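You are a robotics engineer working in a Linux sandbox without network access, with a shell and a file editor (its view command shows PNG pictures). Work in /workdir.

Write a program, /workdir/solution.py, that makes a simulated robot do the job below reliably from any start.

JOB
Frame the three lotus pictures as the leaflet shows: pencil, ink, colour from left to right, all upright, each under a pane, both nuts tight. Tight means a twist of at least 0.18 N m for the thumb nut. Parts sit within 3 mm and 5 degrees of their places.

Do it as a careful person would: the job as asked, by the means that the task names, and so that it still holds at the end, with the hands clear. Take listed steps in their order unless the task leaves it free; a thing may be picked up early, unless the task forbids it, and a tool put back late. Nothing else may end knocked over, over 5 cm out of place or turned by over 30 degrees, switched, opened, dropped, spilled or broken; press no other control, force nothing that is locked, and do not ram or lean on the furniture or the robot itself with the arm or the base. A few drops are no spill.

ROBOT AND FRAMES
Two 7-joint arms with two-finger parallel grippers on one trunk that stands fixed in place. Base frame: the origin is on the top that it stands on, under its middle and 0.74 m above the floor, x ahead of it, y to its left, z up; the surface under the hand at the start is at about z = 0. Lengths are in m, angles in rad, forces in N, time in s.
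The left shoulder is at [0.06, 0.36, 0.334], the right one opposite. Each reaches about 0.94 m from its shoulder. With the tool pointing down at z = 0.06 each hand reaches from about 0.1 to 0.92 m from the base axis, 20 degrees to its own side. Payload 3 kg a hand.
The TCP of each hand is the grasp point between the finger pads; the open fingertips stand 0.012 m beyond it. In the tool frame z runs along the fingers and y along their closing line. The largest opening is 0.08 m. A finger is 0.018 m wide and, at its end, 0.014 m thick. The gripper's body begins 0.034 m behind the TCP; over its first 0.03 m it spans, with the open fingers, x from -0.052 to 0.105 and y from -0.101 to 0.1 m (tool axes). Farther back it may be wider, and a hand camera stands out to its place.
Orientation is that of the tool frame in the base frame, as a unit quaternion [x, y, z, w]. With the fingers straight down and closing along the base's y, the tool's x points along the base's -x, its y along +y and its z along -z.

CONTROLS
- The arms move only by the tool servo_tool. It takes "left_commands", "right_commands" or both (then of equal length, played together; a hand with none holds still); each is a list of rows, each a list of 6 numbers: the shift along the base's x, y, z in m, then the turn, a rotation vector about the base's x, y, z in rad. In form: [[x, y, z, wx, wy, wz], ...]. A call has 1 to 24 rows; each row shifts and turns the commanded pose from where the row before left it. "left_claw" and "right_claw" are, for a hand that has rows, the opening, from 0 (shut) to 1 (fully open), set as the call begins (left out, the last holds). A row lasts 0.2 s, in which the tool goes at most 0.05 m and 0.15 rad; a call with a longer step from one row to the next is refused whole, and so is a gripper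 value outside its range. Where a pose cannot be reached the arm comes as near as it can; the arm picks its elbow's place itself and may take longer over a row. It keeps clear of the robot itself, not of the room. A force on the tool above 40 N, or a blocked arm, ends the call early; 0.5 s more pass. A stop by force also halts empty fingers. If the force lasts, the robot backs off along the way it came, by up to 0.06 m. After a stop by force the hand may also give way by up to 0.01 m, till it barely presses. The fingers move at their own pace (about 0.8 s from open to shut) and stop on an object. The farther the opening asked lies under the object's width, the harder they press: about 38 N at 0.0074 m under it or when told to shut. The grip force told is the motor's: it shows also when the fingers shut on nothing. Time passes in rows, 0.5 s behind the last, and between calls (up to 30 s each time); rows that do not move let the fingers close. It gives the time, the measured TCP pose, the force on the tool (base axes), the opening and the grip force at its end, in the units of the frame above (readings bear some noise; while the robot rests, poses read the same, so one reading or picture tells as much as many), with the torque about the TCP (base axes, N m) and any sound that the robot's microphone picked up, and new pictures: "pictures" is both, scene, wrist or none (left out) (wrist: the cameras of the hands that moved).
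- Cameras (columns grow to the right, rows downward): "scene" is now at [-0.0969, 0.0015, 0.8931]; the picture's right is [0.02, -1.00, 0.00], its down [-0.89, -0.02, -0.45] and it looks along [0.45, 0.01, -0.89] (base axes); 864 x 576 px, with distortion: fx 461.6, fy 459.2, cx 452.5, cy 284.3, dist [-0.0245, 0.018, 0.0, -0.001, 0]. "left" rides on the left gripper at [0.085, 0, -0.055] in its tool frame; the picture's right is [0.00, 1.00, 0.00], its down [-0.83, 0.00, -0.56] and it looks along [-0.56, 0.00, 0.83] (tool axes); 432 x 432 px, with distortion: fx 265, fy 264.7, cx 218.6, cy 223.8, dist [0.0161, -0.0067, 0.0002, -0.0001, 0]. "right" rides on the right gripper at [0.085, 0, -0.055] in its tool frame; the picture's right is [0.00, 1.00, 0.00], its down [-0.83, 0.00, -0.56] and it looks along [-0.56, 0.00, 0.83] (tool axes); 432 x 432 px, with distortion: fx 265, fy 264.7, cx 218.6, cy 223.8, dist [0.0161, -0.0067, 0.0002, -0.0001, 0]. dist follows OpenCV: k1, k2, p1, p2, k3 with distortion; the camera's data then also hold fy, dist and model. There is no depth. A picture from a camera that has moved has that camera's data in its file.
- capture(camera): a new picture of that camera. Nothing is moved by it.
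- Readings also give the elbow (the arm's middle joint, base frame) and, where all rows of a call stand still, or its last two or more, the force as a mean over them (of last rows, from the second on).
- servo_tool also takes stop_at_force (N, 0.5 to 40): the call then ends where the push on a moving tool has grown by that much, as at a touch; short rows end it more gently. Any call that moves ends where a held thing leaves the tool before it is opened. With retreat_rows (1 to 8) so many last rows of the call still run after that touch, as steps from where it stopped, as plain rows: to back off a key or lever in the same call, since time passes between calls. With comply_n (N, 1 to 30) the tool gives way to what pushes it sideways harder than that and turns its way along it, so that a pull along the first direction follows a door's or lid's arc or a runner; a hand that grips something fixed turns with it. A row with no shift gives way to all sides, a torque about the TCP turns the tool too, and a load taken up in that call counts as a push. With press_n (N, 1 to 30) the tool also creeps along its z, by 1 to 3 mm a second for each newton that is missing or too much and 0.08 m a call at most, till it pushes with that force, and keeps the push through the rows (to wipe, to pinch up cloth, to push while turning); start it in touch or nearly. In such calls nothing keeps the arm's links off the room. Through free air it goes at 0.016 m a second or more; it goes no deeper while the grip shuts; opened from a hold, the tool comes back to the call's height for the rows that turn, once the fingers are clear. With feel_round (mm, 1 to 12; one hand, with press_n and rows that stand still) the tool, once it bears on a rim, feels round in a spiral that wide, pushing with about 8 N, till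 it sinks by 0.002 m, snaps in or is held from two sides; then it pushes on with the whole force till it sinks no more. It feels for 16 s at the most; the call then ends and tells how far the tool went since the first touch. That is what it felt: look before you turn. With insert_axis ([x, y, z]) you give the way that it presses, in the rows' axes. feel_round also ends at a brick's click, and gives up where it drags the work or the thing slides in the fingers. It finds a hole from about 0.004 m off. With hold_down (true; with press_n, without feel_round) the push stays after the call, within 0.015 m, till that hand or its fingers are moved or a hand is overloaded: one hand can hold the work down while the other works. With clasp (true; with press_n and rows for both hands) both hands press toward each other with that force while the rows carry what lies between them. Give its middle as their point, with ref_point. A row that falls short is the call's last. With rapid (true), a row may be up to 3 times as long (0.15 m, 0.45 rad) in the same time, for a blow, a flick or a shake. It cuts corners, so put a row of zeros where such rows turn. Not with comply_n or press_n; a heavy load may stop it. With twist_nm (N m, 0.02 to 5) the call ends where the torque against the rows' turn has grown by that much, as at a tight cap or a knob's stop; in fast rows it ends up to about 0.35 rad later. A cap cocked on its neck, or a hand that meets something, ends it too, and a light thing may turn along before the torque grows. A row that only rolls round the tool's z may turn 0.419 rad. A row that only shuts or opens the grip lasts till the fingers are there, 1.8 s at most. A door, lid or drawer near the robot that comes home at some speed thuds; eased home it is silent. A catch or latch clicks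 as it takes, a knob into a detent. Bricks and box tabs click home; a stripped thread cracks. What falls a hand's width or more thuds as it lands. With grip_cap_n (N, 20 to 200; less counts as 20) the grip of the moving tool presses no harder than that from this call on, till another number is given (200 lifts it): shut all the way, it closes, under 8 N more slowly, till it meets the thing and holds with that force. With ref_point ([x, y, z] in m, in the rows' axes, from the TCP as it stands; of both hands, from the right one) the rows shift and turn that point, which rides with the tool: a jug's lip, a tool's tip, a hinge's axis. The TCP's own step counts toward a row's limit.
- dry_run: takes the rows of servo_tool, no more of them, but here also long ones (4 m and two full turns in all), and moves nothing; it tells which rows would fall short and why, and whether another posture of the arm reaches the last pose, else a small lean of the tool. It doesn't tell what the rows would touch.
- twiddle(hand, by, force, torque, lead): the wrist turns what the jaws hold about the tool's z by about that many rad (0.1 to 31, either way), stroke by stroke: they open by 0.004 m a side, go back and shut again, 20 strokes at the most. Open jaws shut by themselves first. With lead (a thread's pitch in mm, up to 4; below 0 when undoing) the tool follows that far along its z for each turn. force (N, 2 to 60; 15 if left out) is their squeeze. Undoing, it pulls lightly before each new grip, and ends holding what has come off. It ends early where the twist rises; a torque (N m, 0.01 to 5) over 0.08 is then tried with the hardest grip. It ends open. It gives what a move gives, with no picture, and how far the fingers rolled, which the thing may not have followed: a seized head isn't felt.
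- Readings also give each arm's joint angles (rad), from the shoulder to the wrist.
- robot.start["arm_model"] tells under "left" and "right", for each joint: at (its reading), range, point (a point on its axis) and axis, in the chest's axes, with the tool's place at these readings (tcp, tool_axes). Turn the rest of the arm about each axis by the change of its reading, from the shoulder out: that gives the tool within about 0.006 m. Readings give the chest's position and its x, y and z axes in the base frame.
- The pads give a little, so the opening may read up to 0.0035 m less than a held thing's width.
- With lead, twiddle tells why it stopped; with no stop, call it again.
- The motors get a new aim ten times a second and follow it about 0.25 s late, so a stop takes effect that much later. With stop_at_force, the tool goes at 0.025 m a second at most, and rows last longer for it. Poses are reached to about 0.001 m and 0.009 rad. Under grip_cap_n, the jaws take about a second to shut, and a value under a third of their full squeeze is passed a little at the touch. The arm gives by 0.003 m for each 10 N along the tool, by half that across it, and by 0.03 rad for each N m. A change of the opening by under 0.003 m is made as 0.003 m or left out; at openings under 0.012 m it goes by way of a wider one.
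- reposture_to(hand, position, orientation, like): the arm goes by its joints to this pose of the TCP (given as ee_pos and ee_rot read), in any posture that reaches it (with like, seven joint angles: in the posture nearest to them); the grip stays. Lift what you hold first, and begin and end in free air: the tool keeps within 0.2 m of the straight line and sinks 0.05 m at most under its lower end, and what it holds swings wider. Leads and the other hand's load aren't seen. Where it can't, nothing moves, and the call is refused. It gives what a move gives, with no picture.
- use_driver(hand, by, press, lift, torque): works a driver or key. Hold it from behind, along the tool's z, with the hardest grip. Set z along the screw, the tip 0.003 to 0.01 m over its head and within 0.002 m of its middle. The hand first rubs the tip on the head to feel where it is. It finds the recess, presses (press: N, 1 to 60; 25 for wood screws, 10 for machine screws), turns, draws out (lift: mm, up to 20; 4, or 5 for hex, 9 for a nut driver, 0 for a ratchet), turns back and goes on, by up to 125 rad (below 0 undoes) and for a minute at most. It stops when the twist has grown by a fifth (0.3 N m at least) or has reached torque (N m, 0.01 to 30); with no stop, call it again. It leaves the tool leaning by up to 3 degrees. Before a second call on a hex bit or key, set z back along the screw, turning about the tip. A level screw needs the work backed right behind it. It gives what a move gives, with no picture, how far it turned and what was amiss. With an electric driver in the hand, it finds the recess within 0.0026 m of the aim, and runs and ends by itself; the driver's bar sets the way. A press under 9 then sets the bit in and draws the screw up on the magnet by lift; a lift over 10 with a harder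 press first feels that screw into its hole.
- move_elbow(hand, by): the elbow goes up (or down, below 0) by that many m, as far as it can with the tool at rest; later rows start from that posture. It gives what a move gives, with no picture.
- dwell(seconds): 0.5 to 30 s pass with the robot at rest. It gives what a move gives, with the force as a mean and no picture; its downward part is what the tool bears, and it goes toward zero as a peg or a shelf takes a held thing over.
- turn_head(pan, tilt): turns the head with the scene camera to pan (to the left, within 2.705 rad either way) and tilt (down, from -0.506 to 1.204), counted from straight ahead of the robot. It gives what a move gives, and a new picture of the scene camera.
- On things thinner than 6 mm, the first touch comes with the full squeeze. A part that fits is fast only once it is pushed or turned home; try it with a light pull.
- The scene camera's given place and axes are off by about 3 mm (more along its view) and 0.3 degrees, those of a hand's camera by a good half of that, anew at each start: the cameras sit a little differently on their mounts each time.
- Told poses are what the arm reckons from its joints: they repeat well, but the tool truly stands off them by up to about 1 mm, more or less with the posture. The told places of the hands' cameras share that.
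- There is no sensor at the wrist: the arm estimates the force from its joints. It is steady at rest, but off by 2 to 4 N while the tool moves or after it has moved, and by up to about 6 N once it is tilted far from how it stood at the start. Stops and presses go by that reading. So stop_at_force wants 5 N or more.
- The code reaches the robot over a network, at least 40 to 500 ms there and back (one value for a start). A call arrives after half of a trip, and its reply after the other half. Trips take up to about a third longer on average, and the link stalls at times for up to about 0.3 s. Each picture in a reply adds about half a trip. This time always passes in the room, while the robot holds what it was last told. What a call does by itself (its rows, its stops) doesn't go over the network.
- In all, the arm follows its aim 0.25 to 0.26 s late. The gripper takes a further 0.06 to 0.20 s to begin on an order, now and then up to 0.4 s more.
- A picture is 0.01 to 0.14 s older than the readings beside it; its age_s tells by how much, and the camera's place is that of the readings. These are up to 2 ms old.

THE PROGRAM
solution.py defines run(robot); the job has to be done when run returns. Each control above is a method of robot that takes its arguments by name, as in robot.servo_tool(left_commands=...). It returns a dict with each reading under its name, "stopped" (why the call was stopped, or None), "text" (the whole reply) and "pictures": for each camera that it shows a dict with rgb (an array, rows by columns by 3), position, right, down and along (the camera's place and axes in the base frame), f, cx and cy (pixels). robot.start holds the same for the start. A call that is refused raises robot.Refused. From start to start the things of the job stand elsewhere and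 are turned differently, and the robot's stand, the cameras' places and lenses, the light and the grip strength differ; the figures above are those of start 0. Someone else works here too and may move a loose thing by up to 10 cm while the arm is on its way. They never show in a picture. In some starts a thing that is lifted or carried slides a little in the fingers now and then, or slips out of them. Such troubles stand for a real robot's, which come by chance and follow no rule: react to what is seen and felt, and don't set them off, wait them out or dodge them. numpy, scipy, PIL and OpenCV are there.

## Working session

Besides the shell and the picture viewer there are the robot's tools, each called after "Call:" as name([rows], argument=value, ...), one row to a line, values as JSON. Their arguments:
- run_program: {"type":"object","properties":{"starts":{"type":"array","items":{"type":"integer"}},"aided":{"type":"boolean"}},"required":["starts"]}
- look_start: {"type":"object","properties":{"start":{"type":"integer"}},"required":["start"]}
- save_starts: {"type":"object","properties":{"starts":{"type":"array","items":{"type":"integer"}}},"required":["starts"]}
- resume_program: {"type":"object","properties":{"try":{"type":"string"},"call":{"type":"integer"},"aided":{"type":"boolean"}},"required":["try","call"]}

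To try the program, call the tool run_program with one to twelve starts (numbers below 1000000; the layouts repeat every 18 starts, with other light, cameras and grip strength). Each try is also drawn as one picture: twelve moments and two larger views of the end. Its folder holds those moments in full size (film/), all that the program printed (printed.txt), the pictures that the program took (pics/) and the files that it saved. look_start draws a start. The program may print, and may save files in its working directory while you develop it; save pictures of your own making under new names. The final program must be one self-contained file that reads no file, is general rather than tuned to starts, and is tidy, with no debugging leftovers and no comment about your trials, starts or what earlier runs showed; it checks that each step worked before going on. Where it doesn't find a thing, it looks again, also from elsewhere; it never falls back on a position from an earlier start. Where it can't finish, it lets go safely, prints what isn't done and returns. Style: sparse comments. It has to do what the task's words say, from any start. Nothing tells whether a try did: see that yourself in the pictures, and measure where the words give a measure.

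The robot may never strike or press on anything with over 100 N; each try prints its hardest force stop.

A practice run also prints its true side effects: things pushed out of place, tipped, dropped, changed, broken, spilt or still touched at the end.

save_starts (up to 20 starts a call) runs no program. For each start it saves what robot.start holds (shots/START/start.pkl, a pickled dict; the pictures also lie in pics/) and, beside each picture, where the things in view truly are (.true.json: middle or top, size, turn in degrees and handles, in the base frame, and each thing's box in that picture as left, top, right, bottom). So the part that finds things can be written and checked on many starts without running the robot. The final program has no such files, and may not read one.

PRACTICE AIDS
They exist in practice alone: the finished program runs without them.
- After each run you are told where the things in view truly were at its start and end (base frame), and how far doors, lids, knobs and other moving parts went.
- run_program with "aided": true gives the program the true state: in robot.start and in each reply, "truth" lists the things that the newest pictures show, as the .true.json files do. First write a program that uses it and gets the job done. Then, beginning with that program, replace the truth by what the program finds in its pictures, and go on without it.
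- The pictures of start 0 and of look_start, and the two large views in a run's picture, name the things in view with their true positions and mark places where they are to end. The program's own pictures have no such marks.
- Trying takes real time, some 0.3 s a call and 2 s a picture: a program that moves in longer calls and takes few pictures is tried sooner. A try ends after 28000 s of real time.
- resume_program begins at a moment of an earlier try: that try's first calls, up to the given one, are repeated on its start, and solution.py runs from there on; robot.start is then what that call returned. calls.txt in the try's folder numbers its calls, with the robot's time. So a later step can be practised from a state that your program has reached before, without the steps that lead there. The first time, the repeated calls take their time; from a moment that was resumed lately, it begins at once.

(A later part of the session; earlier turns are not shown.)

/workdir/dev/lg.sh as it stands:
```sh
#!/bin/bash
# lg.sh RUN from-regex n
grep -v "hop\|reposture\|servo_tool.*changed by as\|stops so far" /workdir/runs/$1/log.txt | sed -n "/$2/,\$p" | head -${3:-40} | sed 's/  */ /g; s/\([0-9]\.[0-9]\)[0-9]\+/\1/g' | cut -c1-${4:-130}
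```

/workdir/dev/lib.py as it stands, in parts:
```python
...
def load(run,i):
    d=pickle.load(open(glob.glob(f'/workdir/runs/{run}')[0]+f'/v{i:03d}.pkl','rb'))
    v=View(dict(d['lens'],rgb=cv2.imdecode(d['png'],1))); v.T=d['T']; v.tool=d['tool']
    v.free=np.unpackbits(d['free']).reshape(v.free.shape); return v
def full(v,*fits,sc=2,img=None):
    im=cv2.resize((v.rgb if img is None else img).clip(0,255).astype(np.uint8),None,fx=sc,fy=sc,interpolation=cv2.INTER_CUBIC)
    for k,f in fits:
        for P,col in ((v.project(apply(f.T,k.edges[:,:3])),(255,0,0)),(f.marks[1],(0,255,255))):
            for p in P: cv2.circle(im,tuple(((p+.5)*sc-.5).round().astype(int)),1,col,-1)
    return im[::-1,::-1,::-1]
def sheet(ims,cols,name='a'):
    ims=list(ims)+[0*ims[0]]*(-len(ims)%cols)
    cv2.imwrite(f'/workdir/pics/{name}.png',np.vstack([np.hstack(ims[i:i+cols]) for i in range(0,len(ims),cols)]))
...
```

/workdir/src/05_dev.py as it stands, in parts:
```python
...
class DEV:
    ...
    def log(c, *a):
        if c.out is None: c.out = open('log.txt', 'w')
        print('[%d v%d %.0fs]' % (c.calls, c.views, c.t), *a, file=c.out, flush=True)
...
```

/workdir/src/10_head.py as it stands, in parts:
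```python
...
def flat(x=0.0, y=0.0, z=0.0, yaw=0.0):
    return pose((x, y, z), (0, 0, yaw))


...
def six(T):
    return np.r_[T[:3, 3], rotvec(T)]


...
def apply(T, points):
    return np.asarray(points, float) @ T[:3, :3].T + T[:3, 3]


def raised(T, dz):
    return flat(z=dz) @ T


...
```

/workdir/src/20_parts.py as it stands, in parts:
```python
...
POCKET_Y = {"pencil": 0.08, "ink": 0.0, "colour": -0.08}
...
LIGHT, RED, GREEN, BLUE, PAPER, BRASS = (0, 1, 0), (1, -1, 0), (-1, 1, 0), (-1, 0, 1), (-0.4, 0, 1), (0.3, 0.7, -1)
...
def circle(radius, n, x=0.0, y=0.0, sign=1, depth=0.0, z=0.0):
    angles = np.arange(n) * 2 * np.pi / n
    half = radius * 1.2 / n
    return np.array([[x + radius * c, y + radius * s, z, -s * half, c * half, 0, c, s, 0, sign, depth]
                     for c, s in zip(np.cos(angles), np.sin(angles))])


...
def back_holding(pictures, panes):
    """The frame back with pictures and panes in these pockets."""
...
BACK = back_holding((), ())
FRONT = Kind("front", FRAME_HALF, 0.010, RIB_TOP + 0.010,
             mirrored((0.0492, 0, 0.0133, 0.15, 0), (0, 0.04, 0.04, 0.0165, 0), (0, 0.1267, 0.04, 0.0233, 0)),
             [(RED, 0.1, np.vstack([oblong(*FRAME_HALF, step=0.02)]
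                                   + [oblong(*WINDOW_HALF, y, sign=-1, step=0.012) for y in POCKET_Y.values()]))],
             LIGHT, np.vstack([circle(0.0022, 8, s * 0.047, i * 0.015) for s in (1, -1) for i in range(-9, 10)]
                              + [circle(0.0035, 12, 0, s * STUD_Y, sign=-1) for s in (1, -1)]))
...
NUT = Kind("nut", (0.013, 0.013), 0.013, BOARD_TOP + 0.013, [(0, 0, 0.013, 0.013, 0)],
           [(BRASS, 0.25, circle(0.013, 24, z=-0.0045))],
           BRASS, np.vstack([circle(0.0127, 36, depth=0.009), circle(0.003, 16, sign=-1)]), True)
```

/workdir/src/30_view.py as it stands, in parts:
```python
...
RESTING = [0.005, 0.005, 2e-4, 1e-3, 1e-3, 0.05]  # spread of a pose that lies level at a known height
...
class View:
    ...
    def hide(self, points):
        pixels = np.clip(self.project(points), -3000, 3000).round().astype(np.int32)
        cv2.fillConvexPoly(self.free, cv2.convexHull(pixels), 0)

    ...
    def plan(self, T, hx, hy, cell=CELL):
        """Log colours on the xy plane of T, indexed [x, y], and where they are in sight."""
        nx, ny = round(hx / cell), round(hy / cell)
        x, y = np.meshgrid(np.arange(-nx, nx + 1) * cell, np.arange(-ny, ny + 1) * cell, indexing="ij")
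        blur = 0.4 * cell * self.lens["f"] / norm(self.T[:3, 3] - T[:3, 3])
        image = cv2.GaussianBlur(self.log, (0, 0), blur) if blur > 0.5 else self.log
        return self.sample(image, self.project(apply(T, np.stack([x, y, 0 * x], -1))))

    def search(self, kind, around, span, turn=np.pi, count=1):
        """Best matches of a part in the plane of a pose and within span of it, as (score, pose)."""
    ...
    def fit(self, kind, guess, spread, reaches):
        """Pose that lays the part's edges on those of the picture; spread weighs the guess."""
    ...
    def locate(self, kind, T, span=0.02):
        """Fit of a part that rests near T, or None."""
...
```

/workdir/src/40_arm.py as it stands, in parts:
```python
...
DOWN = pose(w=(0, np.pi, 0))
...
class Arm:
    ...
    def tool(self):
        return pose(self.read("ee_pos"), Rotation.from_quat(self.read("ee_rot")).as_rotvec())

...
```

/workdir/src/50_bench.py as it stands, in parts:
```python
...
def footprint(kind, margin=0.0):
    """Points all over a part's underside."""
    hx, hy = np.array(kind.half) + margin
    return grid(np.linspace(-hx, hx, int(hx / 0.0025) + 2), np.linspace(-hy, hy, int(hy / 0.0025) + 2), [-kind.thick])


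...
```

View /workdir/runs/018_start2/film.png

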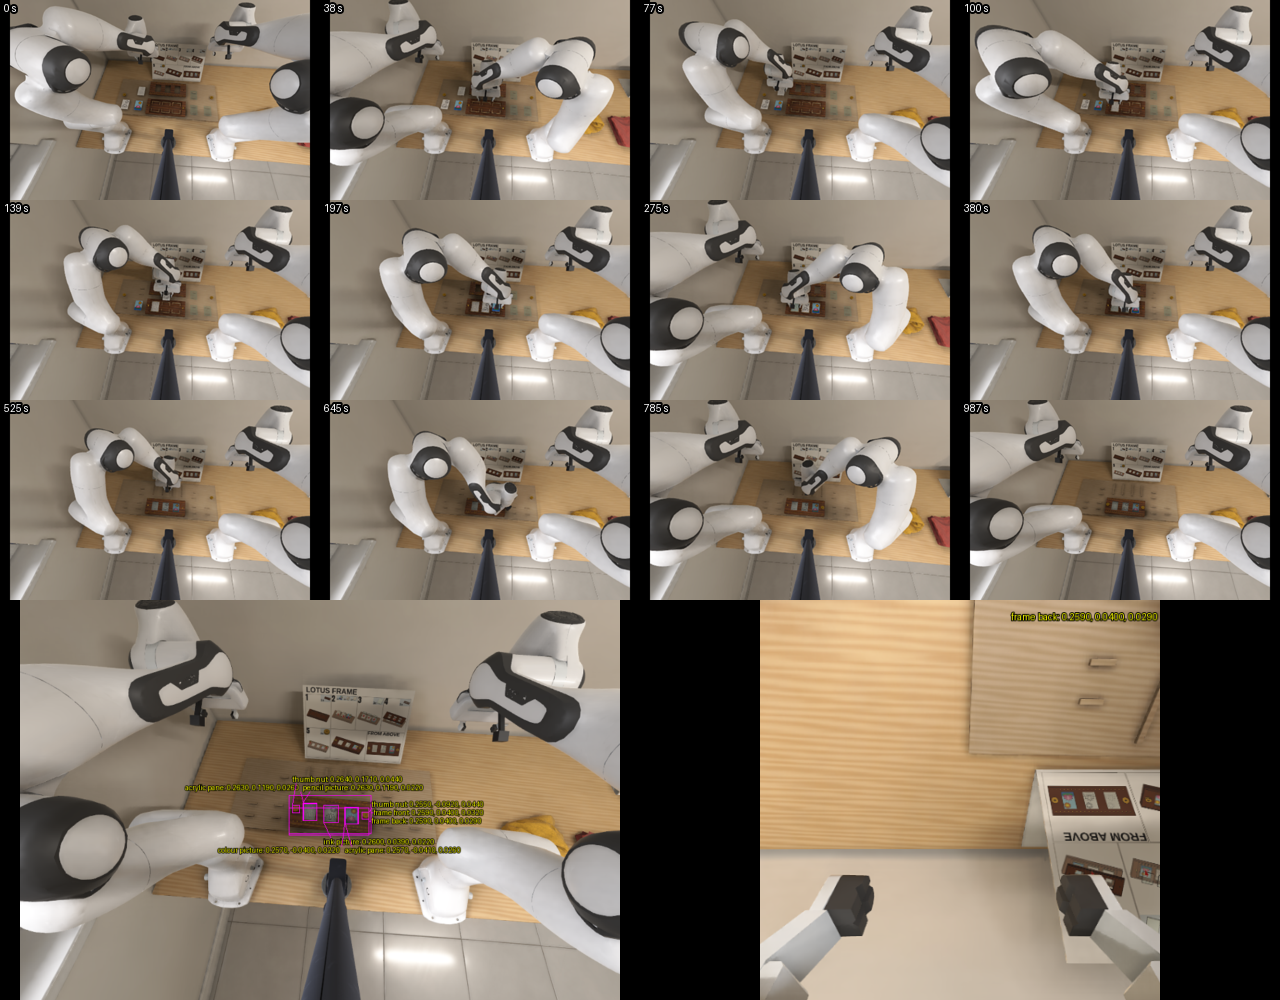

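```bash
cd /workdir && ls runs/018_start2 | grep -v "pkl\|^d0"; cat > dev/ev.sh <<'E'
#!/bin/bash
# ev.sh RUN regex [cols]
grep -h "${2:-SPOIL\|SETB\|limit\|ELBOW\|ASIDE\|TIGHT\|DROPPED\|fell\|tight\|TEXT}" /workdir/runs/$1/log.txt | sed 's/np.float64//; s/  */ /g; s/\([1-9]\.[0-9]\)[0-9]\+/\1/g' | cut -c1-${3:-150}
E
chmod +x dev/ev.sh; dev/ev.sh 018_start2; dev/ev.sh 018_start2 proud | awk '{printf "%s ",$NF}'; echo;  dev/ev.sh 018_start2 "twiddle\|rolled\|off nut"
```

```text
calls.txt
film
film.png
log.txt
pics
printed.txt
solution.py
[325 v44 494s] tight nut
[325 v44 494s] tight nut
[329 v45 499s] tight nut
[329 v45 499s] ASIDE nut
[384 v53 737s] TIGHT -0.132
[384 v53 737s] tight nut
[391 v54 751s] tight nut ((0.0058), 'board')
[391 v54 751s] ASIDE nut
[440 v62 981s] TIGHT 0.132
-0.00 -0.20 0.10 -0.00 -0.20 -0.10 -0.40 -0.60 -0.10 -0.50 -0.40 -0.50 
[371 v51 566s] off nut 0.3639314730289195 [0.28 0.28 0.28 0.28]
[377 v52 645s] twiddle left [255.5 -92.3 56.2] F [1.9, -0.9, 0.5] [0.15 0.14 0.01] w 0.0376 
[377 v52 645s] ['fingers rolled: 17.9', 'strokes: 7']
[378 v52 707s] twiddle left [255.5 -90.2 54.4] F [0.7, 0.1, 1.0] [ 0.06 -0.06 0.07] w 0.0376 
[378 v52 707s] ['fingers rolled: 17.9', 'strokes: 7']
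[379 v52 730s] twiddle left [255.7 -89.4 54.9] F [1.3, -1.0, 0.1] [0.11 0.06 0.03] w 0.0376 the twist at the wrist rose to the torque asked for
[379 v52 730s] ['fingers rolled: 1.9', 'strokes: 3', 'stopped: the twist at the wrist rose to the torque asked for']
[384 v53 737s] off nut 0.3997264826629404 [0.85 0.85 0.85 0.85]
[428 v60 814s] off nut 0.17507535641253513 [0.63 0.63 0.63 0.63]
[433 v61 883s] twiddle right [260.9 172.4 55. ] F [-0.6, 1.2, 1.2] [-0.18 -0.08 0.11] w 0.0376 
[433 v61 883s] ['fingers rolled: 16.7', 'strokes: 6']
[434 v61 952s] twiddle right [263.2 171.5 52.1] F [2.0, 0.2, 2.1] [0.03 0.14 0.01] w 0.0376 
[434 v61 952s] ['fingers rolled: 17.9', 'strokes: 7']
[435 v61 976s] twiddle right [262.9 171.1 51.6] F [0.0, 0.5, 1.2] [-0.04 0. 0.16] w 0.0376 the twist at the wrist rose to the torque asked for
[435 v61 976s] ['fingers rolled: 2.9', 'strokes: 3', 'stopped: the twist at the wrist rose to the torque asked for']
[440 v62 981s] off nut 0.23538931625410875 [1.3 1.3 1.3 1.3]
```

Call:
run_program(starts=[0,1,3,4,5,6])

```text
start 0: the program ran to its end; ended at 1499 s after 727 calls; force stops 0; side effects: none; picture: runs/019_start0/film.png
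truly, at the start (base frame, m): frame back middle [0.27, 0.03, 0.029], turned -90.0 degrees; pencil picture middle [0.4, 0.245, 0.017], turned -90.0 degrees; acrylic pane middle [0.4, -0.184, 0.017], turned -91.0 degrees; ink picture middle [0.27, 0.35, 0.017], turned -90.0 degrees; acrylic pane middle [0.27, -0.29, 0.017], turned -90.0 degrees; colour picture middle [0.27, 0.245, 0.017], turned -90.0 degrees; acrylic pane middle [0.27, -0.185, 0.017], turned -90.0 degrees; frame front middle [0.434, -0.087, 0.022], turned -97.0 degrees; thumb nut middle [0.373, 0.429, 0.015], turned 157.0 degrees; thumb nut middle [0.321, -0.359, 0.015], turned 127.0 degrees; framing leaflet middle [0.625, 0.03, 0.133], turned -90.0 degrees; framing board middle [0.355, 0.03, 0.008], turned -90.0 degrees
truly, at the end (base frame, m): frame back middle [0.27, 0.036, 0.029], turned -90.0 degrees; pencil picture middle [0.269, 0.115, 0.022], turned -90.0 degrees; acrylic pane middle [0.271, 0.036, 0.026], turned -90.0 degrees; ink picture middle [0.27, 0.036, 0.022], turned -90.0 degrees; acrylic pane middle [0.271, -0.044, 0.026], turned -90.0 degrees; colour picture middle [0.271, -0.045, 0.022], turned -90.0 degrees; acrylic pane middle [0.27, 0.115, 0.026], turned -90.0 degrees; frame front middle [0.27, 0.036, 0.032], turned -90.0 degrees; thumb nut middle [0.373, 0.429, 0.015], turned 157.0 degrees; thumb nut middle [0.436, 0.032, 0.015], turned 113.0 degrees
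Setback: the picture slipped out of the fingers
Setback: the frame is not where it was
Setback: the picture slipped out of the fingers
Setback: the pane slipped out of the fingers
Setback: something is in the way of the pane
Setback: the pane slipped out of the fingers
Setback: the grip missed the pane
Setback: something is in the way of the pane
Setback: something is in the way of the pane
Setback: the nut is not where it was
Setback: the frame is not where it was
Setback: the frame is not where it was
Setback: the frame is not where it was
Setback: the frame is not where it was
Setback: the frame is not where it was
Setback: the frame is not where it was
Not done: thumb nut, thumb nut

start 1: the program ran to its end; ended at 796 s after 495 calls; force stops 0; side effects: none; picture: runs/019_start1/film.png
truly, at the start (base frame, m): frame back middle [0.27, 0.03, 0.029], turned -90.0 degrees; pencil picture middle [0.4, 0.245, 0.017], turned -90.0 degrees; acrylic pane middle [0.4, -0.185, 0.017], turned -90.0 degrees; ink picture middle [0.27, 0.35, 0.017], turned -90.0 degrees; acrylic pane middle [0.27, -0.29, 0.017], turned -90.0 degrees; colour picture middle [0.27, 0.245, 0.017], turned -90.0 degrees; acrylic pane middle [0.27, -0.185, 0.017], turned -90.0 degrees; frame front middle [0.432, 0.059, 0.02], turned 85.0 degrees; thumb nut middle [0.352, 0.381, 0.015], turned -78.0 degrees; thumb nut middle [0.437, -0.251, 0.015], turned -25.0 degrees; framing leaflet middle [0.625, 0.03, 0.133], turned -90.0 degrees; framing board middle [0.355, 0.03, 0.008], turned -90.0 degrees
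truly, at the end (base frame, m): frame back middle [0.268, 0.034, 0.029], turned -90.0 degrees; pencil picture middle [0.268, 0.115, 0.022], turned -90.0 degrees; acrylic pane middle [0.269, 0.034, 0.026], turned -90.0 degrees; ink picture middle [0.269, 0.035, 0.022], turned -90.0 degrees; acrylic pane middle [0.269, -0.045, 0.026], turned -90.0 degrees; colour picture middle [0.268, -0.045, 0.022], turned -90.0 degrees; acrylic pane middle [0.268, 0.114, 0.026], turned -90.0 degrees; frame front middle [0.495, 0.028, 0.019], turned 90.0 degrees; thumb nut middle [0.352, 0.381, 0.015], turned -78.0 degrees; thumb nut middle [0.437, -0.251, 0.015], turned -25.0 degrees
Setback: the picture slipped out of the fingers
Setback: the front is not where it was
Setback: the front is not where it was
Setback: the front is not where it was
Setback: the front is not where it was
Setback: the front is not where it was
Setback: the front is not where it was
Setback: the front is not where it was
Setback: the front is not where it was
Setback: the front is not where it was
Setback: the front is not where it was
Setback: the front is not where it was
Setback: the front is not where it was
Setback: the front is not where it was
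Setback: the front is not where it was
Setback: the front is not where it was
Not done: frame front, thumb nut, thumb nut

start 3: the program ran to its end; ended at 3338 s after 1841 calls; force stops 0; side effects: none; picture: runs/019_start3/film.png
truly, at the start (base frame, m): frame back middle [0.228, 0.048, 0.029], turned 100.0 degrees; pencil picture middle [0.385, 0.245, 0.017], turned -93.0 degrees; acrylic pane middle [0.363, -0.184, 0.017], turned -93.0 degrees; ink picture middle [0.261, 0.357, 0.017], turned -93.0 degrees; acrylic pane middle [0.228, -0.282, 0.017], turned -93.0 degrees; colour picture middle [0.255, 0.252, 0.017], turned -93.0 degrees; acrylic pane middle [0.234, -0.177, 0.017], turned -93.0 degrees; frame front middle [0.409, 0.029, 0.02], turned -93.0 degrees; thumb nut middle [0.411, 0.312, 0.015], turned 83.0 degrees; thumb nut middle [0.389, -0.244, 0.015], turned -9.0 degrees; framing leaflet middle [0.635, 0.019, 0.133], turned -90.0 degrees
truly, at the end (base frame, m): frame back middle [0.253, 0.041, 0.029], turned 86.0 degrees; pencil picture middle [0.259, 0.121, 0.022], turned -94.0 degrees; acrylic pane middle [0.364, -0.185, 0.017], turned -93.0 degrees; ink picture middle [0.253, 0.041, 0.022], turned -94.0 degrees; acrylic pane middle [0.228, -0.282, 0.017], turned -93.0 degrees; colour picture middle [0.247, -0.039, 0.022], turned -94.0 degrees; acrylic pane middle [0.259, 0.121, 0.026], turned -94.0 degrees; frame front middle [0.41, 0.029, 0.02], turned -93.0 degrees; thumb nut middle [0.411, 0.313, 0.015], turned 83.0 degrees; thumb nut middle [0.39, -0.244, 0.015], turned -9.0 degrees
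Setback: the pane is not where it was
Setback: the pane does not go in
Setback: the pane does not go in
Setback: the pane does not go in
Setback: the pane does not go in
Setback: the pane does not go in
Setback: the pane does not go in
Setback: the pane does not go in
Setback: the pane does not go in
Setback: the pane does not go in
Setback: the pane does not go in
Setback: the pane does not go in
Setback: the pane does not go in
Setback: the pane does not go in
Setback: the pane does not go in
Setback: the pane does not go in
Not done: pane, pane, pane, frame front, thumb nut, thumb nut

start 4: the program ran to its end; ended at 1161 s after 473 calls; force stops 0; side effects: none; picture: runs/019_start4/film.png
truly, at the start (base frame, m): frame back middle [0.207, 0.066, 0.029], turned 118.0 degrees; pencil picture middle [0.382, 0.287, 0.017], turned -90.0 degrees; acrylic pane middle [0.38, -0.143, 0.017], turned -90.0 degrees; ink picture middle [0.253, 0.393, 0.017], turned -90.0 degrees; acrylic pane middle [0.249, -0.247, 0.017], turned -90.0 degrees; colour picture middle [0.252, 0.288, 0.017], turned -90.0 degrees; acrylic pane middle [0.25, -0.142, 0.017], turned -90.0 degrees; frame front middle [0.416, 0.072, 0.02], turned -90.0 degrees; thumb nut middle [0.36, 0.425, 0.015], turned 107.0 degrees; thumb nut middle [0.404, -0.202, 0.015], turned 153.0 degrees; framing leaflet middle [0.623, 0.098, 0.133], turned -90.0 degrees
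truly, at the end (base frame, m): frame back middle [0.254, 0.068, 0.029], turned 89.0 degrees; pencil picture middle [0.257, 0.148, 0.022], turned -92.0 degrees; acrylic pane middle [0.255, 0.069, 0.026], turned -92.0 degrees; ink picture middle [0.255, 0.068, 0.022], turned -92.0 degrees; acrylic pane middle [0.253, -0.011, 0.026], turned -92.0 degrees; colour picture middle [0.253, -0.012, 0.022], turned -91.0 degrees; acrylic pane middle [0.257, 0.149, 0.026], turned -92.0 degrees; frame front middle [0.254, 0.068, 0.032], turned -92.0 degrees; thumb nut middle [0.258, 0.2, 0.044], turned 93.0 degrees; thumb nut middle [0.251, -0.064, 0.044], turned 139.0 degrees; framing leaflet middle [0.623, 0.098, 0.133], turned -90.0 degrees
The pictures are framed.

start 5: the program ran to its end; ended at 1200 s after 568 calls; force stops 0; side effects: none; picture: runs/019_start5/film.png
truly, at the start (base frame, m): frame back middle [0.187, 0.049, 0.029], turned -72.0 degrees; pencil picture middle [0.392, 0.245, 0.017], turned -92.0 degrees; acrylic pane middle [0.378, -0.185, 0.017], turned -92.0 degrees; ink picture middle [0.265, 0.354, 0.017], turned -92.0 degrees; acrylic pane middle [0.244, -0.286, 0.017], turned -92.0 degrees; colour picture middle [0.262, 0.249, 0.017], turned -92.0 degrees; acrylic pane middle [0.248, -0.181, 0.017], turned -92.0 degrees; frame front middle [0.42, 0.029, 0.02], turned -92.0 degrees; thumb nut middle [0.323, 0.426, 0.015], turned 93.0 degrees; thumb nut middle [0.392, -0.252, 0.015], turned -30.0 degrees; framing leaflet middle [0.625, 0.03, 0.133], turned -90.0 degrees; framing board middle [0.34, 0.031, 0.008], turned -92.0 degrees
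truly, at the end (base frame, m): frame back middle [0.261, 0.059, 0.029], turned -90.0 degrees; pencil picture middle [0.26, 0.14, 0.022], turned -90.0 degrees; acrylic pane middle [0.261, 0.06, 0.026], turned -90.0 degrees; ink picture middle [0.261, 0.06, 0.022], turned -90.0 degrees; acrylic pane middle [0.26, -0.02, 0.026], turned -90.0 degrees; colour picture middle [0.261, -0.02, 0.022], turned -90.0 degrees; acrylic pane middle [0.26, 0.14, 0.026], turned -90.0 degrees; frame front middle [0.428, 0.027, 0.02], turned -87.0 degrees; thumb nut middle [0.318, 0.452, 0.015], turned 96.0 degrees; thumb nut middle [0.406, -0.222, 0.015], turned -28.0 degrees
Setback: the frame is not where it was
Setback: the frame is not where it was
Setback: the frame is not where it was
Setback: the frame is not where it was
Setback: the front is not where it was
Setback: the front is not where it was
Setback: the front is not where it was
Setback: the front is not where it was
Setback: the front is not where it was
Setback: the front is not where it was
Setback: the front is not where it was
Setback: the front is not where it was
Setback: the front is not where it was
Setback: the front is not where it was
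Setback: the front is not where it was
Setback: the front is not where it was
Not done: frame front, thumb nut, thumb nut

start 6: the program ran to its end; ended at 1078 s after 487 calls; force stops 0; side effects: none; picture: runs/019_start6/film.png
truly, at the start (base frame, m): frame back middle [0.27, -0.07, 0.029], turned -90.0 degrees; pencil picture middle [0.4, 0.145, 0.017], turned -90.0 degrees; acrylic pane middle [0.4, -0.285, 0.017], turned -90.0 degrees; ink picture middle [0.27, 0.25, 0.017], turned -90.0 degrees; acrylic pane middle [0.27, -0.39, 0.017], turned -90.0 degrees; colour picture middle [0.27, 0.145, 0.017], turned -90.0 degrees; acrylic pane middle [0.27, -0.285, 0.017], turned -90.0 degrees; frame front middle [0.435, -0.07, 0.02], turned -90.0 degrees; thumb nut middle [0.313, 0.337, 0.011], turned 26.0 degrees; thumb nut middle [0.408, -0.36, 0.015], turned 71.0 degrees; framing leaflet middle [0.625, -0.07, 0.133], turned -90.0 degrees; framing board middle [0.355, -0.07, 0.008], turned -90.0 degrees
truly, at the end (base frame, m): frame back middle [0.269, -0.068, 0.029], turned -91.0 degrees; pencil picture middle [0.271, 0.013, 0.022], turned -91.0 degrees; acrylic pane middle [0.27, -0.067, 0.026], turned -91.0 degrees; ink picture middle [0.27, -0.067, 0.022], turned -91.0 degrees; acrylic pane middle [0.269, -0.147, 0.026], turned -91.0 degrees; colour picture middle [0.269, -0.147, 0.022], turned -91.0 degrees; acrylic pane middle [0.271, 0.012, 0.026], turned -91.0 degrees; frame front middle [0.269, -0.068, 0.032], turned -91.0 degrees; thumb nut middle [0.267, -0.2, 0.044], turned 24.0 degrees; thumb nut middle [0.271, 0.064, 0.044], turned 49.0 degrees
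Setback: something is in the way of the picture
Setback: the grip missed the pane
The pictures are framed.
```

```bash
cd /workdir && echo S1; dev/lg.sh 019_start1 "LAID colour pane" 14; echo S5;  dev/lg.sh 019_start5 "LAID colour pane" 16; echo S0; dev/lg.sh 019_start0 "off front" 40 | grep -v "scene\|found"
```

```text
S1
[313 v43 476s] LAID colour pane
[320 v44 486s] best front [436.0 26.8 25.1 14.2 26.0 -1.4] 0.3
[320 v44 486s] SETBACK the front is not where it was
[328 v45 496s] scene board 0.5 (356 34 0)
[328 v45 496s] scene front 0.6 (266 34 0)
[328 v45 496s] found nut 0.8 (352 376 0)
[328 v45 496s] found nut 0.8 (436 -248 0)
[332 v46 504s] best front [ 260.2 36.1 49.3 -5.0 -422.3 -3.6] 0.4
[332 v46 504s] SETBACK the front is not where it was
[340 v47 518s] scene board 0.5 (356 34 0)
[340 v47 518s] scene front 0.6 (266 34 0)
[340 v47 518s] found nut 0.8 (352 376 0)
[340 v47 518s] found nut 0.8 (436 -248 0)
[344 v48 525s] best front [266.1 35.8 37.5 -1.2 10.9 -4.6 ] 0.4
S5
[322 v43 645s] LAID colour pane
[329 v44 659s] sight left front [419.6 28.5 25.1 0.2 0.0 -31.8] moved [ 4.3 0.0 0.1 0.2 0.0 -7.2 ] 1.0
[329 v44 659s] BRING front left
[331 v45 662s] sight left front [420.0 28.9 25.0 -0.1 0.0 -32.3] moved [ 0.4 0.3 -0.1 -0.3 -0.0 -0.5] 1.0
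[334 v45 672s] at grip [-0.1 0.5 -0.2 -5.2 1.3 -3.2] [ 7.2 6.4 300. 0. ] [0.3, 0.4, 0.2, 2.2, 0.0, 0.6, 0.5]
[335 v45 674s] shut 0.0 21.3
[338 v46 678s] hold [-0.3 0.7 0.2 0.2 -0.6 0.0] 0.9 90
[338 v46 678s] SETBACK the frame is not where it was
[350 v47 702s] scene board 0.5 (342 30 -2)
[350 v47 702s] scene front 0.7 (418 28 -2)
[350 v47 702s] scene back 0.7 (254 36 -1)
[350 v47 702s] found nut 0.8 (391 -250 -2)
[350 v47 702s] found nut 0.8 (322 420 -2)
[354 v48 715s] sight left front [421.2 27.6 25.2 0.0 0. -40.7] moved [ 3.2 -0.3 0.2 0.0 -0. 8.4] 1.0
[354 v48 715s] BRING front left
[356 v49 718s] sight left front [421.7 27.6 25.2 0.1 -0.0 -41.3] moved [ 0.5 0.0 -0.0 0.0 -0.0 -0.5] 1.0
S0
[562 v75 1142s] off front 0.2 [0.5 0.5 0.4 0.5 ]
[562 v75 1142s] tight nut
[569 v76 1153s] sight right nut [ 321.4 -358.7 20.9 -0. -0.0 -0.1] moved [-0.5 -2.7 -0.0 -0. -0.0 -0.1] 0.9
[569 v76 1153s] BRING nut left
[574 v77 1164s] best nut [ 322.1 -360.0 19.4 94.1 -115.8 0.0] 0.4
[574 v77 1164s] SETBACK the nut is not where it was
[586 v79 1187s] sight right nut [ 396.0 -304.2 20.9 -0. -0.0 0.0] moved [ 0.0 -2.2 -0.0 -0. -0.0 0.0] 0.9
[586 v79 1187s] BRING nut right
[588 v80 1190s] sight right nut [ 396.1 -304.2 20.9 0. 0. 0.0] moved [0.0 0.0 0.0 0.0 0.0 0. ] 0.9
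[591 v80 1200s] at grip [-0.4 -0.3 -0.2 2. -2. 1.9] [-0. 1.6 -0. 0. ] [0.1, 0.2, 0.0, 2.8, -0.1, -0.0, 0.2]
[592 v80 1201s] shut 0.0 30.1
[595 v81 1207s] hold [-1.0 -0.6 0.5 0. -0. 0. ] 1.0 33
[595 v81 1207s] SETBACK the frame is not where it was
[611 v83 1242s] sight left nut [436.9 32.0 20.9 -0.0 -0.0 -0.0] moved [ 0.9 0.0 -0.0 -0.0 -0.0 -0.0] 0.9
[611 v83 1242s] BRING nut left
[613 v84 1245s] sight left nut [436.8 31.9 20.9 -0.0 0.0 -0.1] moved [-0.1 -0.1 -0.0 -0.0 0.0 -0.0] 0.9
[615 v84 1253s] at grip [ 0.1 0.3 -0.0 0.0 -0.0 -3.8] [-0. 1.6 -0. 0. ] [0.5, 0.5, 0.1, 2.3, -0.2, 0.3, 0.8]
[616 v84 1255s] shut 0.0 29.2
[619 v85 1260s] hold [-0.8 0.6 1.0 0. 0. -0. ] 1.0 31
[619 v85 1260s] SETBACK the frame is not where it was
[635 v87 1295s] sight left nut [437.6 31.5 20.9 0. -0.0 -0.1] moved [-0.3 -0.4 -0.0 0. -0.0 -0.1] 0.9
[635 v87 1295s] BRING nut left
[637 v88 1298s] sight left nut [437.3 31.6 20.9 -0.0 0.0 -0.1] moved [-0.2 0.1 0.0 -0.0 0.0 -0. ] 0.9
```

```bash
cd /workdir/dev && ./lg.sh 019_start5 "LAID colour pane" 200 | grep -m2 -B6 "front is not"; cat > t5.py <<'E'
from lib import *
sheet([full(load(r,i),sc=1.1) for r,i in (('019_start1',44),('019_start5',46),('019_start5',65),('019_start0',77),('019_start0',81),('019_start0',85))],3)
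E
python t5.py
```

```text
[425 v59 869s] found pencil 0.9 (262 140 0)
[425 v59 869s] found ink 0.9 (264 58 0)
[425 v59 869s] found colour 0.9 (263 -21 0)
[425 v59 869s] found nut 0.8 (405 -220 0)
[425 v59 869s] found nut 0.8 (317 448 0)
[429 v60 879s] best front [ 251.9 62.6 33.9 -7.9 -405.6 9.4] 0.4
[429 v60 879s] SETBACK the front is not where it was
--
[437 v61 897s] found pencil 0.9 (262 138 0)
[437 v61 897s] found ink 0.9 (264 58 0)
[437 v61 897s] found colour 0.9 (263 -21 0)
[437 v61 897s] found nut 0.8 (405 -220 0)
[437 v61 897s] found nut 0.8 (317 448 0)
[441 v62 907s] best front [256.7 56.0 16.2 -12.8 223.2 6.8] 0.4
[441 v62 907s] SETBACK the front is not where it wasTraceback (most recent call last):
  File "/workdir/dev/t5.py", line 2, in <module>
    sheet([full(load(r,i),sc=1.1) for r,i in (('019_start1',44),('019_start5',46),('019_start5',65),('019_start0',77),('019_start0',81),('019_start0',85))],3)
    ~~~~~^^^^^^^^^^^^^^^^^^^^^^^^^^^^^^^^^^^^^^^^^^^^^^^^^^^^^^^^^^^^^^^^^^^^^^^^^^^^^^^^^^^^^^^^^^^^^^^^^^^^^^^^^^^^^^^^^^^^^^^^^^^^^^^^^^^^^^^^^^^^^^^^^^^^^
  File "/workdir/dev/lib.py", line 24, in sheet
    cv2.imwrite(f'/workdir/pics/{name}.png',np.vstack([np.hstack(ims[i:i+cols]) for i in range(0,len(ims),cols)]))
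                                                       ~~~~~~~~~^^^^^^^^^^^^^^^
    return _nx.concatenate(arrs, 1, dtype=dtype, casting=casting)
           ~~~~~~~~~~~~~~~^^^^^^^^^^^^^^^^^^^^^^^^^^^^^^^^^^^^^^^
ValueError: all the input array dimensions except for the concatenation axis must match exactly, but along dimension 0, the array at index 0 has size 475 and the array at index 2 has size 634
```

```bash
cd /workdir/dev && sed -i "s/('019_start5',65)/('019_start5',44)/" t5.py && python t5.py
```

```text
(no output)
```

View /workdir/pics/a.png

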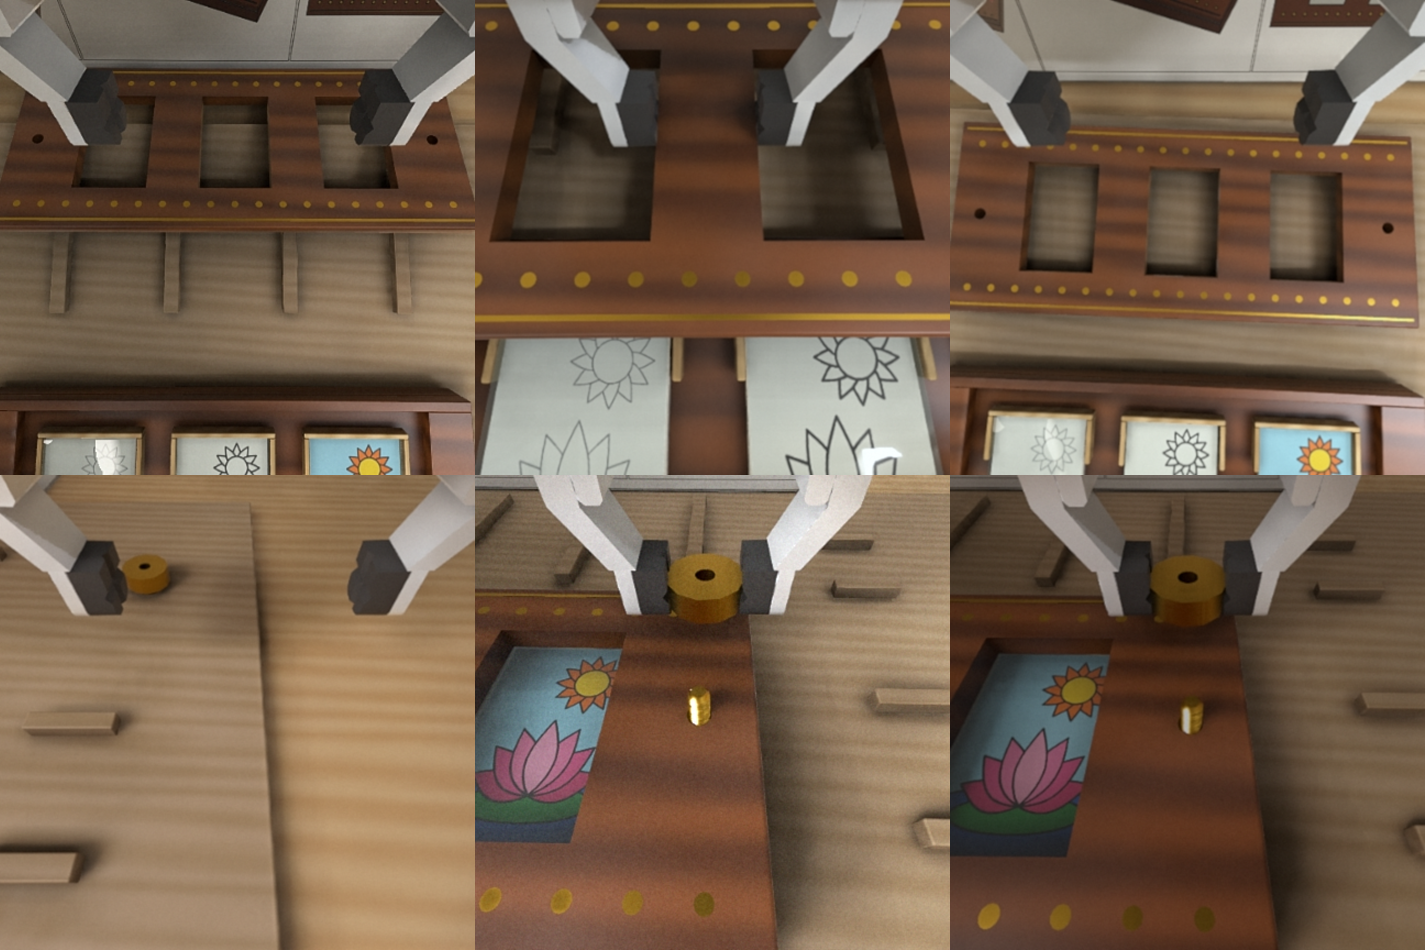

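```bash
cd /workdir/dev && cat > t5.py <<'E'
from lib import *
ims=[]
dots=np.vstack([circle(0.0022, 8, s * 0.047, i * 0.015) for s in (1, -1) for i in range(-9, 10)])
for r,i,T in (('019_start0',81,flat(.27,.036,.037)),('019_start0',85,flat(.27,.036,.037)),('018_start2',50,flat(.259,.04,.037,-.025))):
    v=load(r,i); print(r,i)
    v.hide(apply(v.tool@DOWN@flat(z=-.002), [*footprint(NUT, 0.003), *footprint(NUT, 0.003) * [1, 1, 0]]))
    for k in (FRONT,replace(FRONT,edges=dots),replace(FRONT,edges=dots,colour=BRASS),replace(FRONT,edges=dots,colour=(-0.2,1,-1))):
        f=v.fit(k,T,RESTING,(10,6,4,2,2)); print(six(f.T)*1e3,f.support,len(f.marks[0]))
    ims.append(full(v,(k,f),sc=1.2))
sheet(ims,3)
E
python t5.py
```

```text
019_start0 81
[269.74  36.35  37.49  -0.7   -0.68   6.11] 0.7635135135135135 55
[269.74  36.34  37.5   -0.8   -0.6    6.16] 0.8620689655172413 52
[269.68  36.31  37.51  -0.89  -0.37   6.62] 0.9482758620689655 58
[269.67  36.32  37.46  -0.77  -0.28   6.56] 0.9655172413793104 58
019_start0 85
[269.94  36.53  37.37  -0.62  -0.63   6.3 ] 0.625 49
[269.95  36.52  37.38  -0.64  -0.59   6.21] 0.734375 47
[270.05  36.5   37.39  -0.52  -0.72   5.55] 0.984375 63
[270.1   36.48  37.39  -0.49  -0.66   5.32] 0.9375 62
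018_start2 50
[258.34  38.52  37.46  -0.65  -0.49 -19.  ] 0.7236842105263158 55
[258.34  38.5   37.48  -0.66  -0.49 -19.16] 0.78125 51
[258.29  38.45  37.5   -0.81  -0.25 -18.6 ] 0.984375 63
[258.18  38.52  37.43  -0.76  -0.23 -17.48] 0.890625 57
```

View /workdir/pics/a.png

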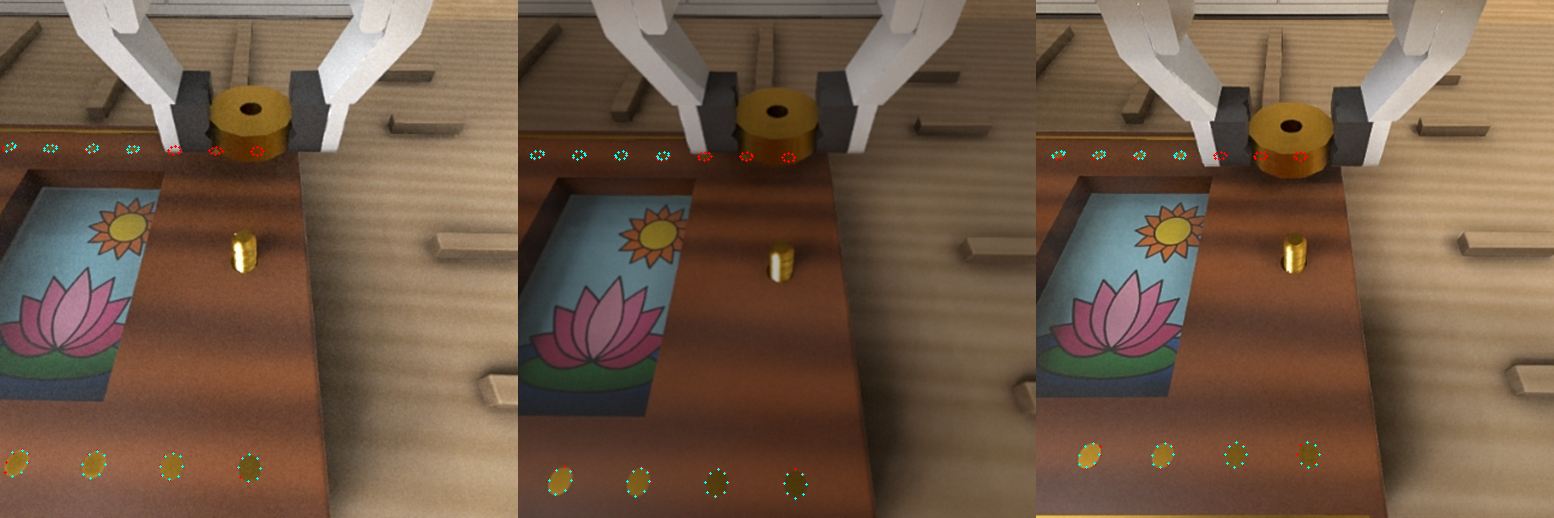

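```bash
cd /workdir/dev && cat > t5.py <<'E'
from lib import *
for r,i in (('019_start0',82),('019_start1',45),('019_start5',59),('019_start5',47),('019_start5',1),('019_start0',1)):
    v=load(r,i); print(r,i)
    for k in (FRONT,back_holding(POCKET_Y,POCKET_Y) if i>1 else BACK):
        print('  ',k.name,[(round(s,2),*(T[:2,3]*1e3).round().tolist()) for s,T in v.search(k,flat(.33,0,k.top),(.22,.3),count=3)])
E
python t5.py; ./lg.sh 019_start3 "LAID colour pic" 75 | grep -v "scene\|hold\|frame again" | head -42
```

```text
019_start0 82
   front [(0.74, 274.0, 36.0), (0.43, 276.0, -44.0), (0.43, 272.0, 116.0)]
   back [(0.39, 260.0, 38.0), (0.25, 280.0, 128.0), (0.24, 270.0, -54.0)]
019_start1 45
   front [(0.67, 266.0, 34.0), (0.57, 480.0, 28.0), (0.41, 266.0, -46.0)]
   back [(0.74, 266.0, 34.0), (0.45, 266.0, 114.0), (0.45, 268.0, -44.0)]
019_start5 59
   front [(0.65, 258.0, 58.0), (0.63, 424.0, 30.0), (0.44, 420.0, 110.0)]
   back [(0.76, 258.0, 58.0), (0.48, 258.0, 136.0), (0.47, 258.0, -20.0)]
019_start5 47
   front [(0.71, 418.0, 28.0), (0.61, 254.0, 34.0), (0.45, 420.0, 108.0)]
   back [(0.76, 254.0, 36.0), (0.49, 254.0, 112.0), (0.47, 252.0, -44.0)]
019_start5 1
   front [(0.72, 416.0, 28.0), (0.43, 414.0, -50.0), (0.42, 418.0, 108.0)]
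   back [(0.85, 188.0, 48.0), (0.56, 214.0, -28.0), (0.54, 162.0, 124.0)]
019_start0 1
   front [(0.71, 428.0, -80.0), (0.47, 420.0, -160.0), (0.43, 436.0, -2.0)]
   back [(0.81, 266.0, 36.0), (0.53, 268.0, -44.0), (0.51, 266.0, 116.0)]
[271 v37 525s] LAID colour picture
[275 v38 531s] sight right pane [ 233.1 -177.5 18.0 -0. 0. -55.6] moved [-0.6 0.3 0.0 -0. 0. 9.3] 1.0
[275 v38 531s] BRING pane right
[279 v39 537s] sight right back [250.2 35.6 27.0 -0.0 -0.0 -67.6 ] moved [-0.8 -0.2 -0.1 -0.1 -0. -1.4] 0.9
[281 v40 540s] sight right pane [ 233.0 -177.4 18.1 0. -0.0 -54.8] moved [-0.0 0.0 0.0 0. -0.0 0.8] 1.0
[283 v40 547s] at grip [ 0.1 0.1 0.0 -2.2 -0.6 -2.3] [ -2.7 12. 500. 0. ] [0.4, 0.1, 0.2, 2.8, 0.6, 0.5, 0.1]
[284 v40 549s] shut 0.0 18.9
[292 v41 566s] seated pane [ 0.5 0.4 0.2 -2.2 -0.0 -1.9]
[298 v42 575s] sight right back [250.4 38. 27.0 -0.0 -0.0 -68.9] moved [ 0.0 2. -0.0 -0.1 -0.0 -1.5] 0.9
[298 v42 575s] tint 0.3 [ 1. 82. 0. 0. 0. 0.]
[302 v43 581s] best pane [256.2 116.2 27.2 -2.2 -0.1 -69.3] 0.0
[302 v43 581s] SETBACK the pane is not where it was
[310 v44 596s] found nut 0.8 (388 -243 -3)
[310 v44 596s] found nut 0.8 (411 308 -3)
[310 v44 596s] found pane 0.8 (228 -282 -3)
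[310 v44 596s] found pane 0.8 (364 -184 -3)
[314 v45 607s] sight right back [250.5 37.8 27.0 -0.0 -0.0 -69.2] moved [ 2.5 -0.1 0.0 -0.0 -0.0 4.5] 0.9
[314 v45 607s] tint 0.3 [ 1. 83. 0. 0. 0. 0.]
[358 v53 681s] sight right pane [ 362.7 -184.0 17.9 -0.0 0.0 -53.4] moved [-1.2 0.0 -0.0 -0.0 0.0 2.2] 1.0
[358 v53 681s] BRING pane right
[362 v54 688s] sight right back [250.4 38.1 27.0 -0.1 0. -69.4] moved [-0.1 0.2 0.0 -0.0 0.0 -0.1] 0.9
[364 v55 692s] sight right pane [ 363. -184.0 17.9 0.0 0.0 -56.7] moved [ 0.2 -0.0 -0. 0.0 0. -3.2] 1.0
[366 v55 698s] at grip [-0.3 -0.1 0.2 -2.2 -0.7 7.7] [ -2.7 12. 500. 0. ] [0.2, 0.3, 0.1, 2.5, 0.2, 0.7, 0.2]
[367 v55 700s] shut 0.0 18.5
[379 v56 723s] seated pane [ 0.2 0.6 3.0 -2.6 -0.9 5.0]
[389 v57 740s] seated pane [ 0.1 -0.0 2.9 -0.9 -2.8 -0.9]
[403 v58 764s] seated pane [ 0.3 0.1 2.9 -4.2 -2.1 3.5]
[417 v59 787s] seated pane [ 0.4 0.3 2.8 -1.6 0.8 -4.3]
[431 v60 811s] seated pane [ 0.7 0.2 3.0 1.5 4.4 -1.1]
[441 v61 828s] seated pane [ 0.1 0.6 2.8 -1.5 -4.3 -2.5]
[442 v61 829s] SETBACK the pane does not go in
[454 v62 854s] sight right back [250.5 38.0 27.0 0.0 -0. -69.6] moved [ 0.0 -0.3 -0.0 -0.0 -0.0 -0.4] 0.9
[454 v62 854s] tint 0.1 [ -64. -142. 0. 0. 0. -1335.1]
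[458 v63 861s] sight right pane [ 363.9 -185.1 17.9 0. 0.0 -53.5] moved [ 0. -0.2 -0.5 -3.0 -3.8 0.8] 1.0
[458 v63 861s] BRING pane right
[462 v64 868s] sight right back [250.4 38.1 27.0 -0.0 -0.0 -69.5] moved [-0.1 0.0 -0.0 -0.1 -0.0 0.1] 0.9
[464 v65 872s] sight right pane [ 363.9 -185.1 18. -0.0 -0.0 -53.5] moved [-0.0 -0.0 0.0 -0.0 -0.0 -0.0] 1.0
[466 v65 878s] at grip [ 0.0 0.0 0.4 0.8 3.5 -0.3] [ -2.7 12. 500. 0. ] [0.2, 0.3, 0.1, 2.5, 0.2, 0.7, 0.2]
[467 v65 880s] shut 0.0 17.9
[477 v66 900s] seated pane [ 0.3 -0.0 3.2 -3.0 -0. -0.0]
[487 v67 916s] seated pane [ 0.0 0.5 3.0 -0.2 -1.8 -1.7]
[497 v68 933s] seated pane [ 0.2 0.4 3.1 -4. 2.2 2.5 ]
```

```bash
cd /workdir/dev && grep -h "tint" ../runs/019*/log.txt | awk '{printf "%s ",$5}'; cat > t3.py <<'E'
from lib import *
def pl(run,i,x,y,yaw):
    v=load(run,i); f=v.locate(back_holding(POCKET_Y,()),flat(x,y,.027,yaw))
    c,s=v.plan(raised(f.T,-.003),.15,.22,.001); return np.where(s[...,None],c,np.nan)
P=pickle.load(open('/tmp/P.pkl','rb'))[:4]+[(pl('019_start3',39,.25,.0356,-.068),pl('019_start3',42,.25,.038,-.068),80)]
pickle.dump(P,open('/tmp/P.pkl','wb'))
for b,n,y in P[4:]:
    drift=np.nanmedian(n-b,(0,1))
    w=np.s_[115:185,220+y-22:220+y+22]
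    print('drift',drift*100,np.exp(np.median(b[w],(0,1)))-12,np.exp(np.median(n[w],(0,1)))-12)
    sheet([np.clip(np.nan_to_num(a),0,255).astype(np.uint8)[::-1,::-1,::-1] for a in (np.exp(b)-12,np.exp(n)-12,(n-b-drift)*600+128)],3)
E
python t3.py
```

```text
0.998 0.995 1.000 0.993 0.996 0.994 0.993 0.948 0.947 0.946 0.949 0.947 0.949 0.959 0.959 0.905 0.986 0.986 0.911 0.342 0.346 0.109 0.092 0.100 0.069 0.085 0.070 0.094 0.100 0.097 0.066 0.055 0.059 0.046 0.118 0.945 0.891 0.765 0.971 0.901 0.911 0.830 0.887 0.639 0.634 0.827 0.826 drift [-8.79 -8.97 -9.14] [251.81 245.   236.64] [220.83 215.6  202.77]
```

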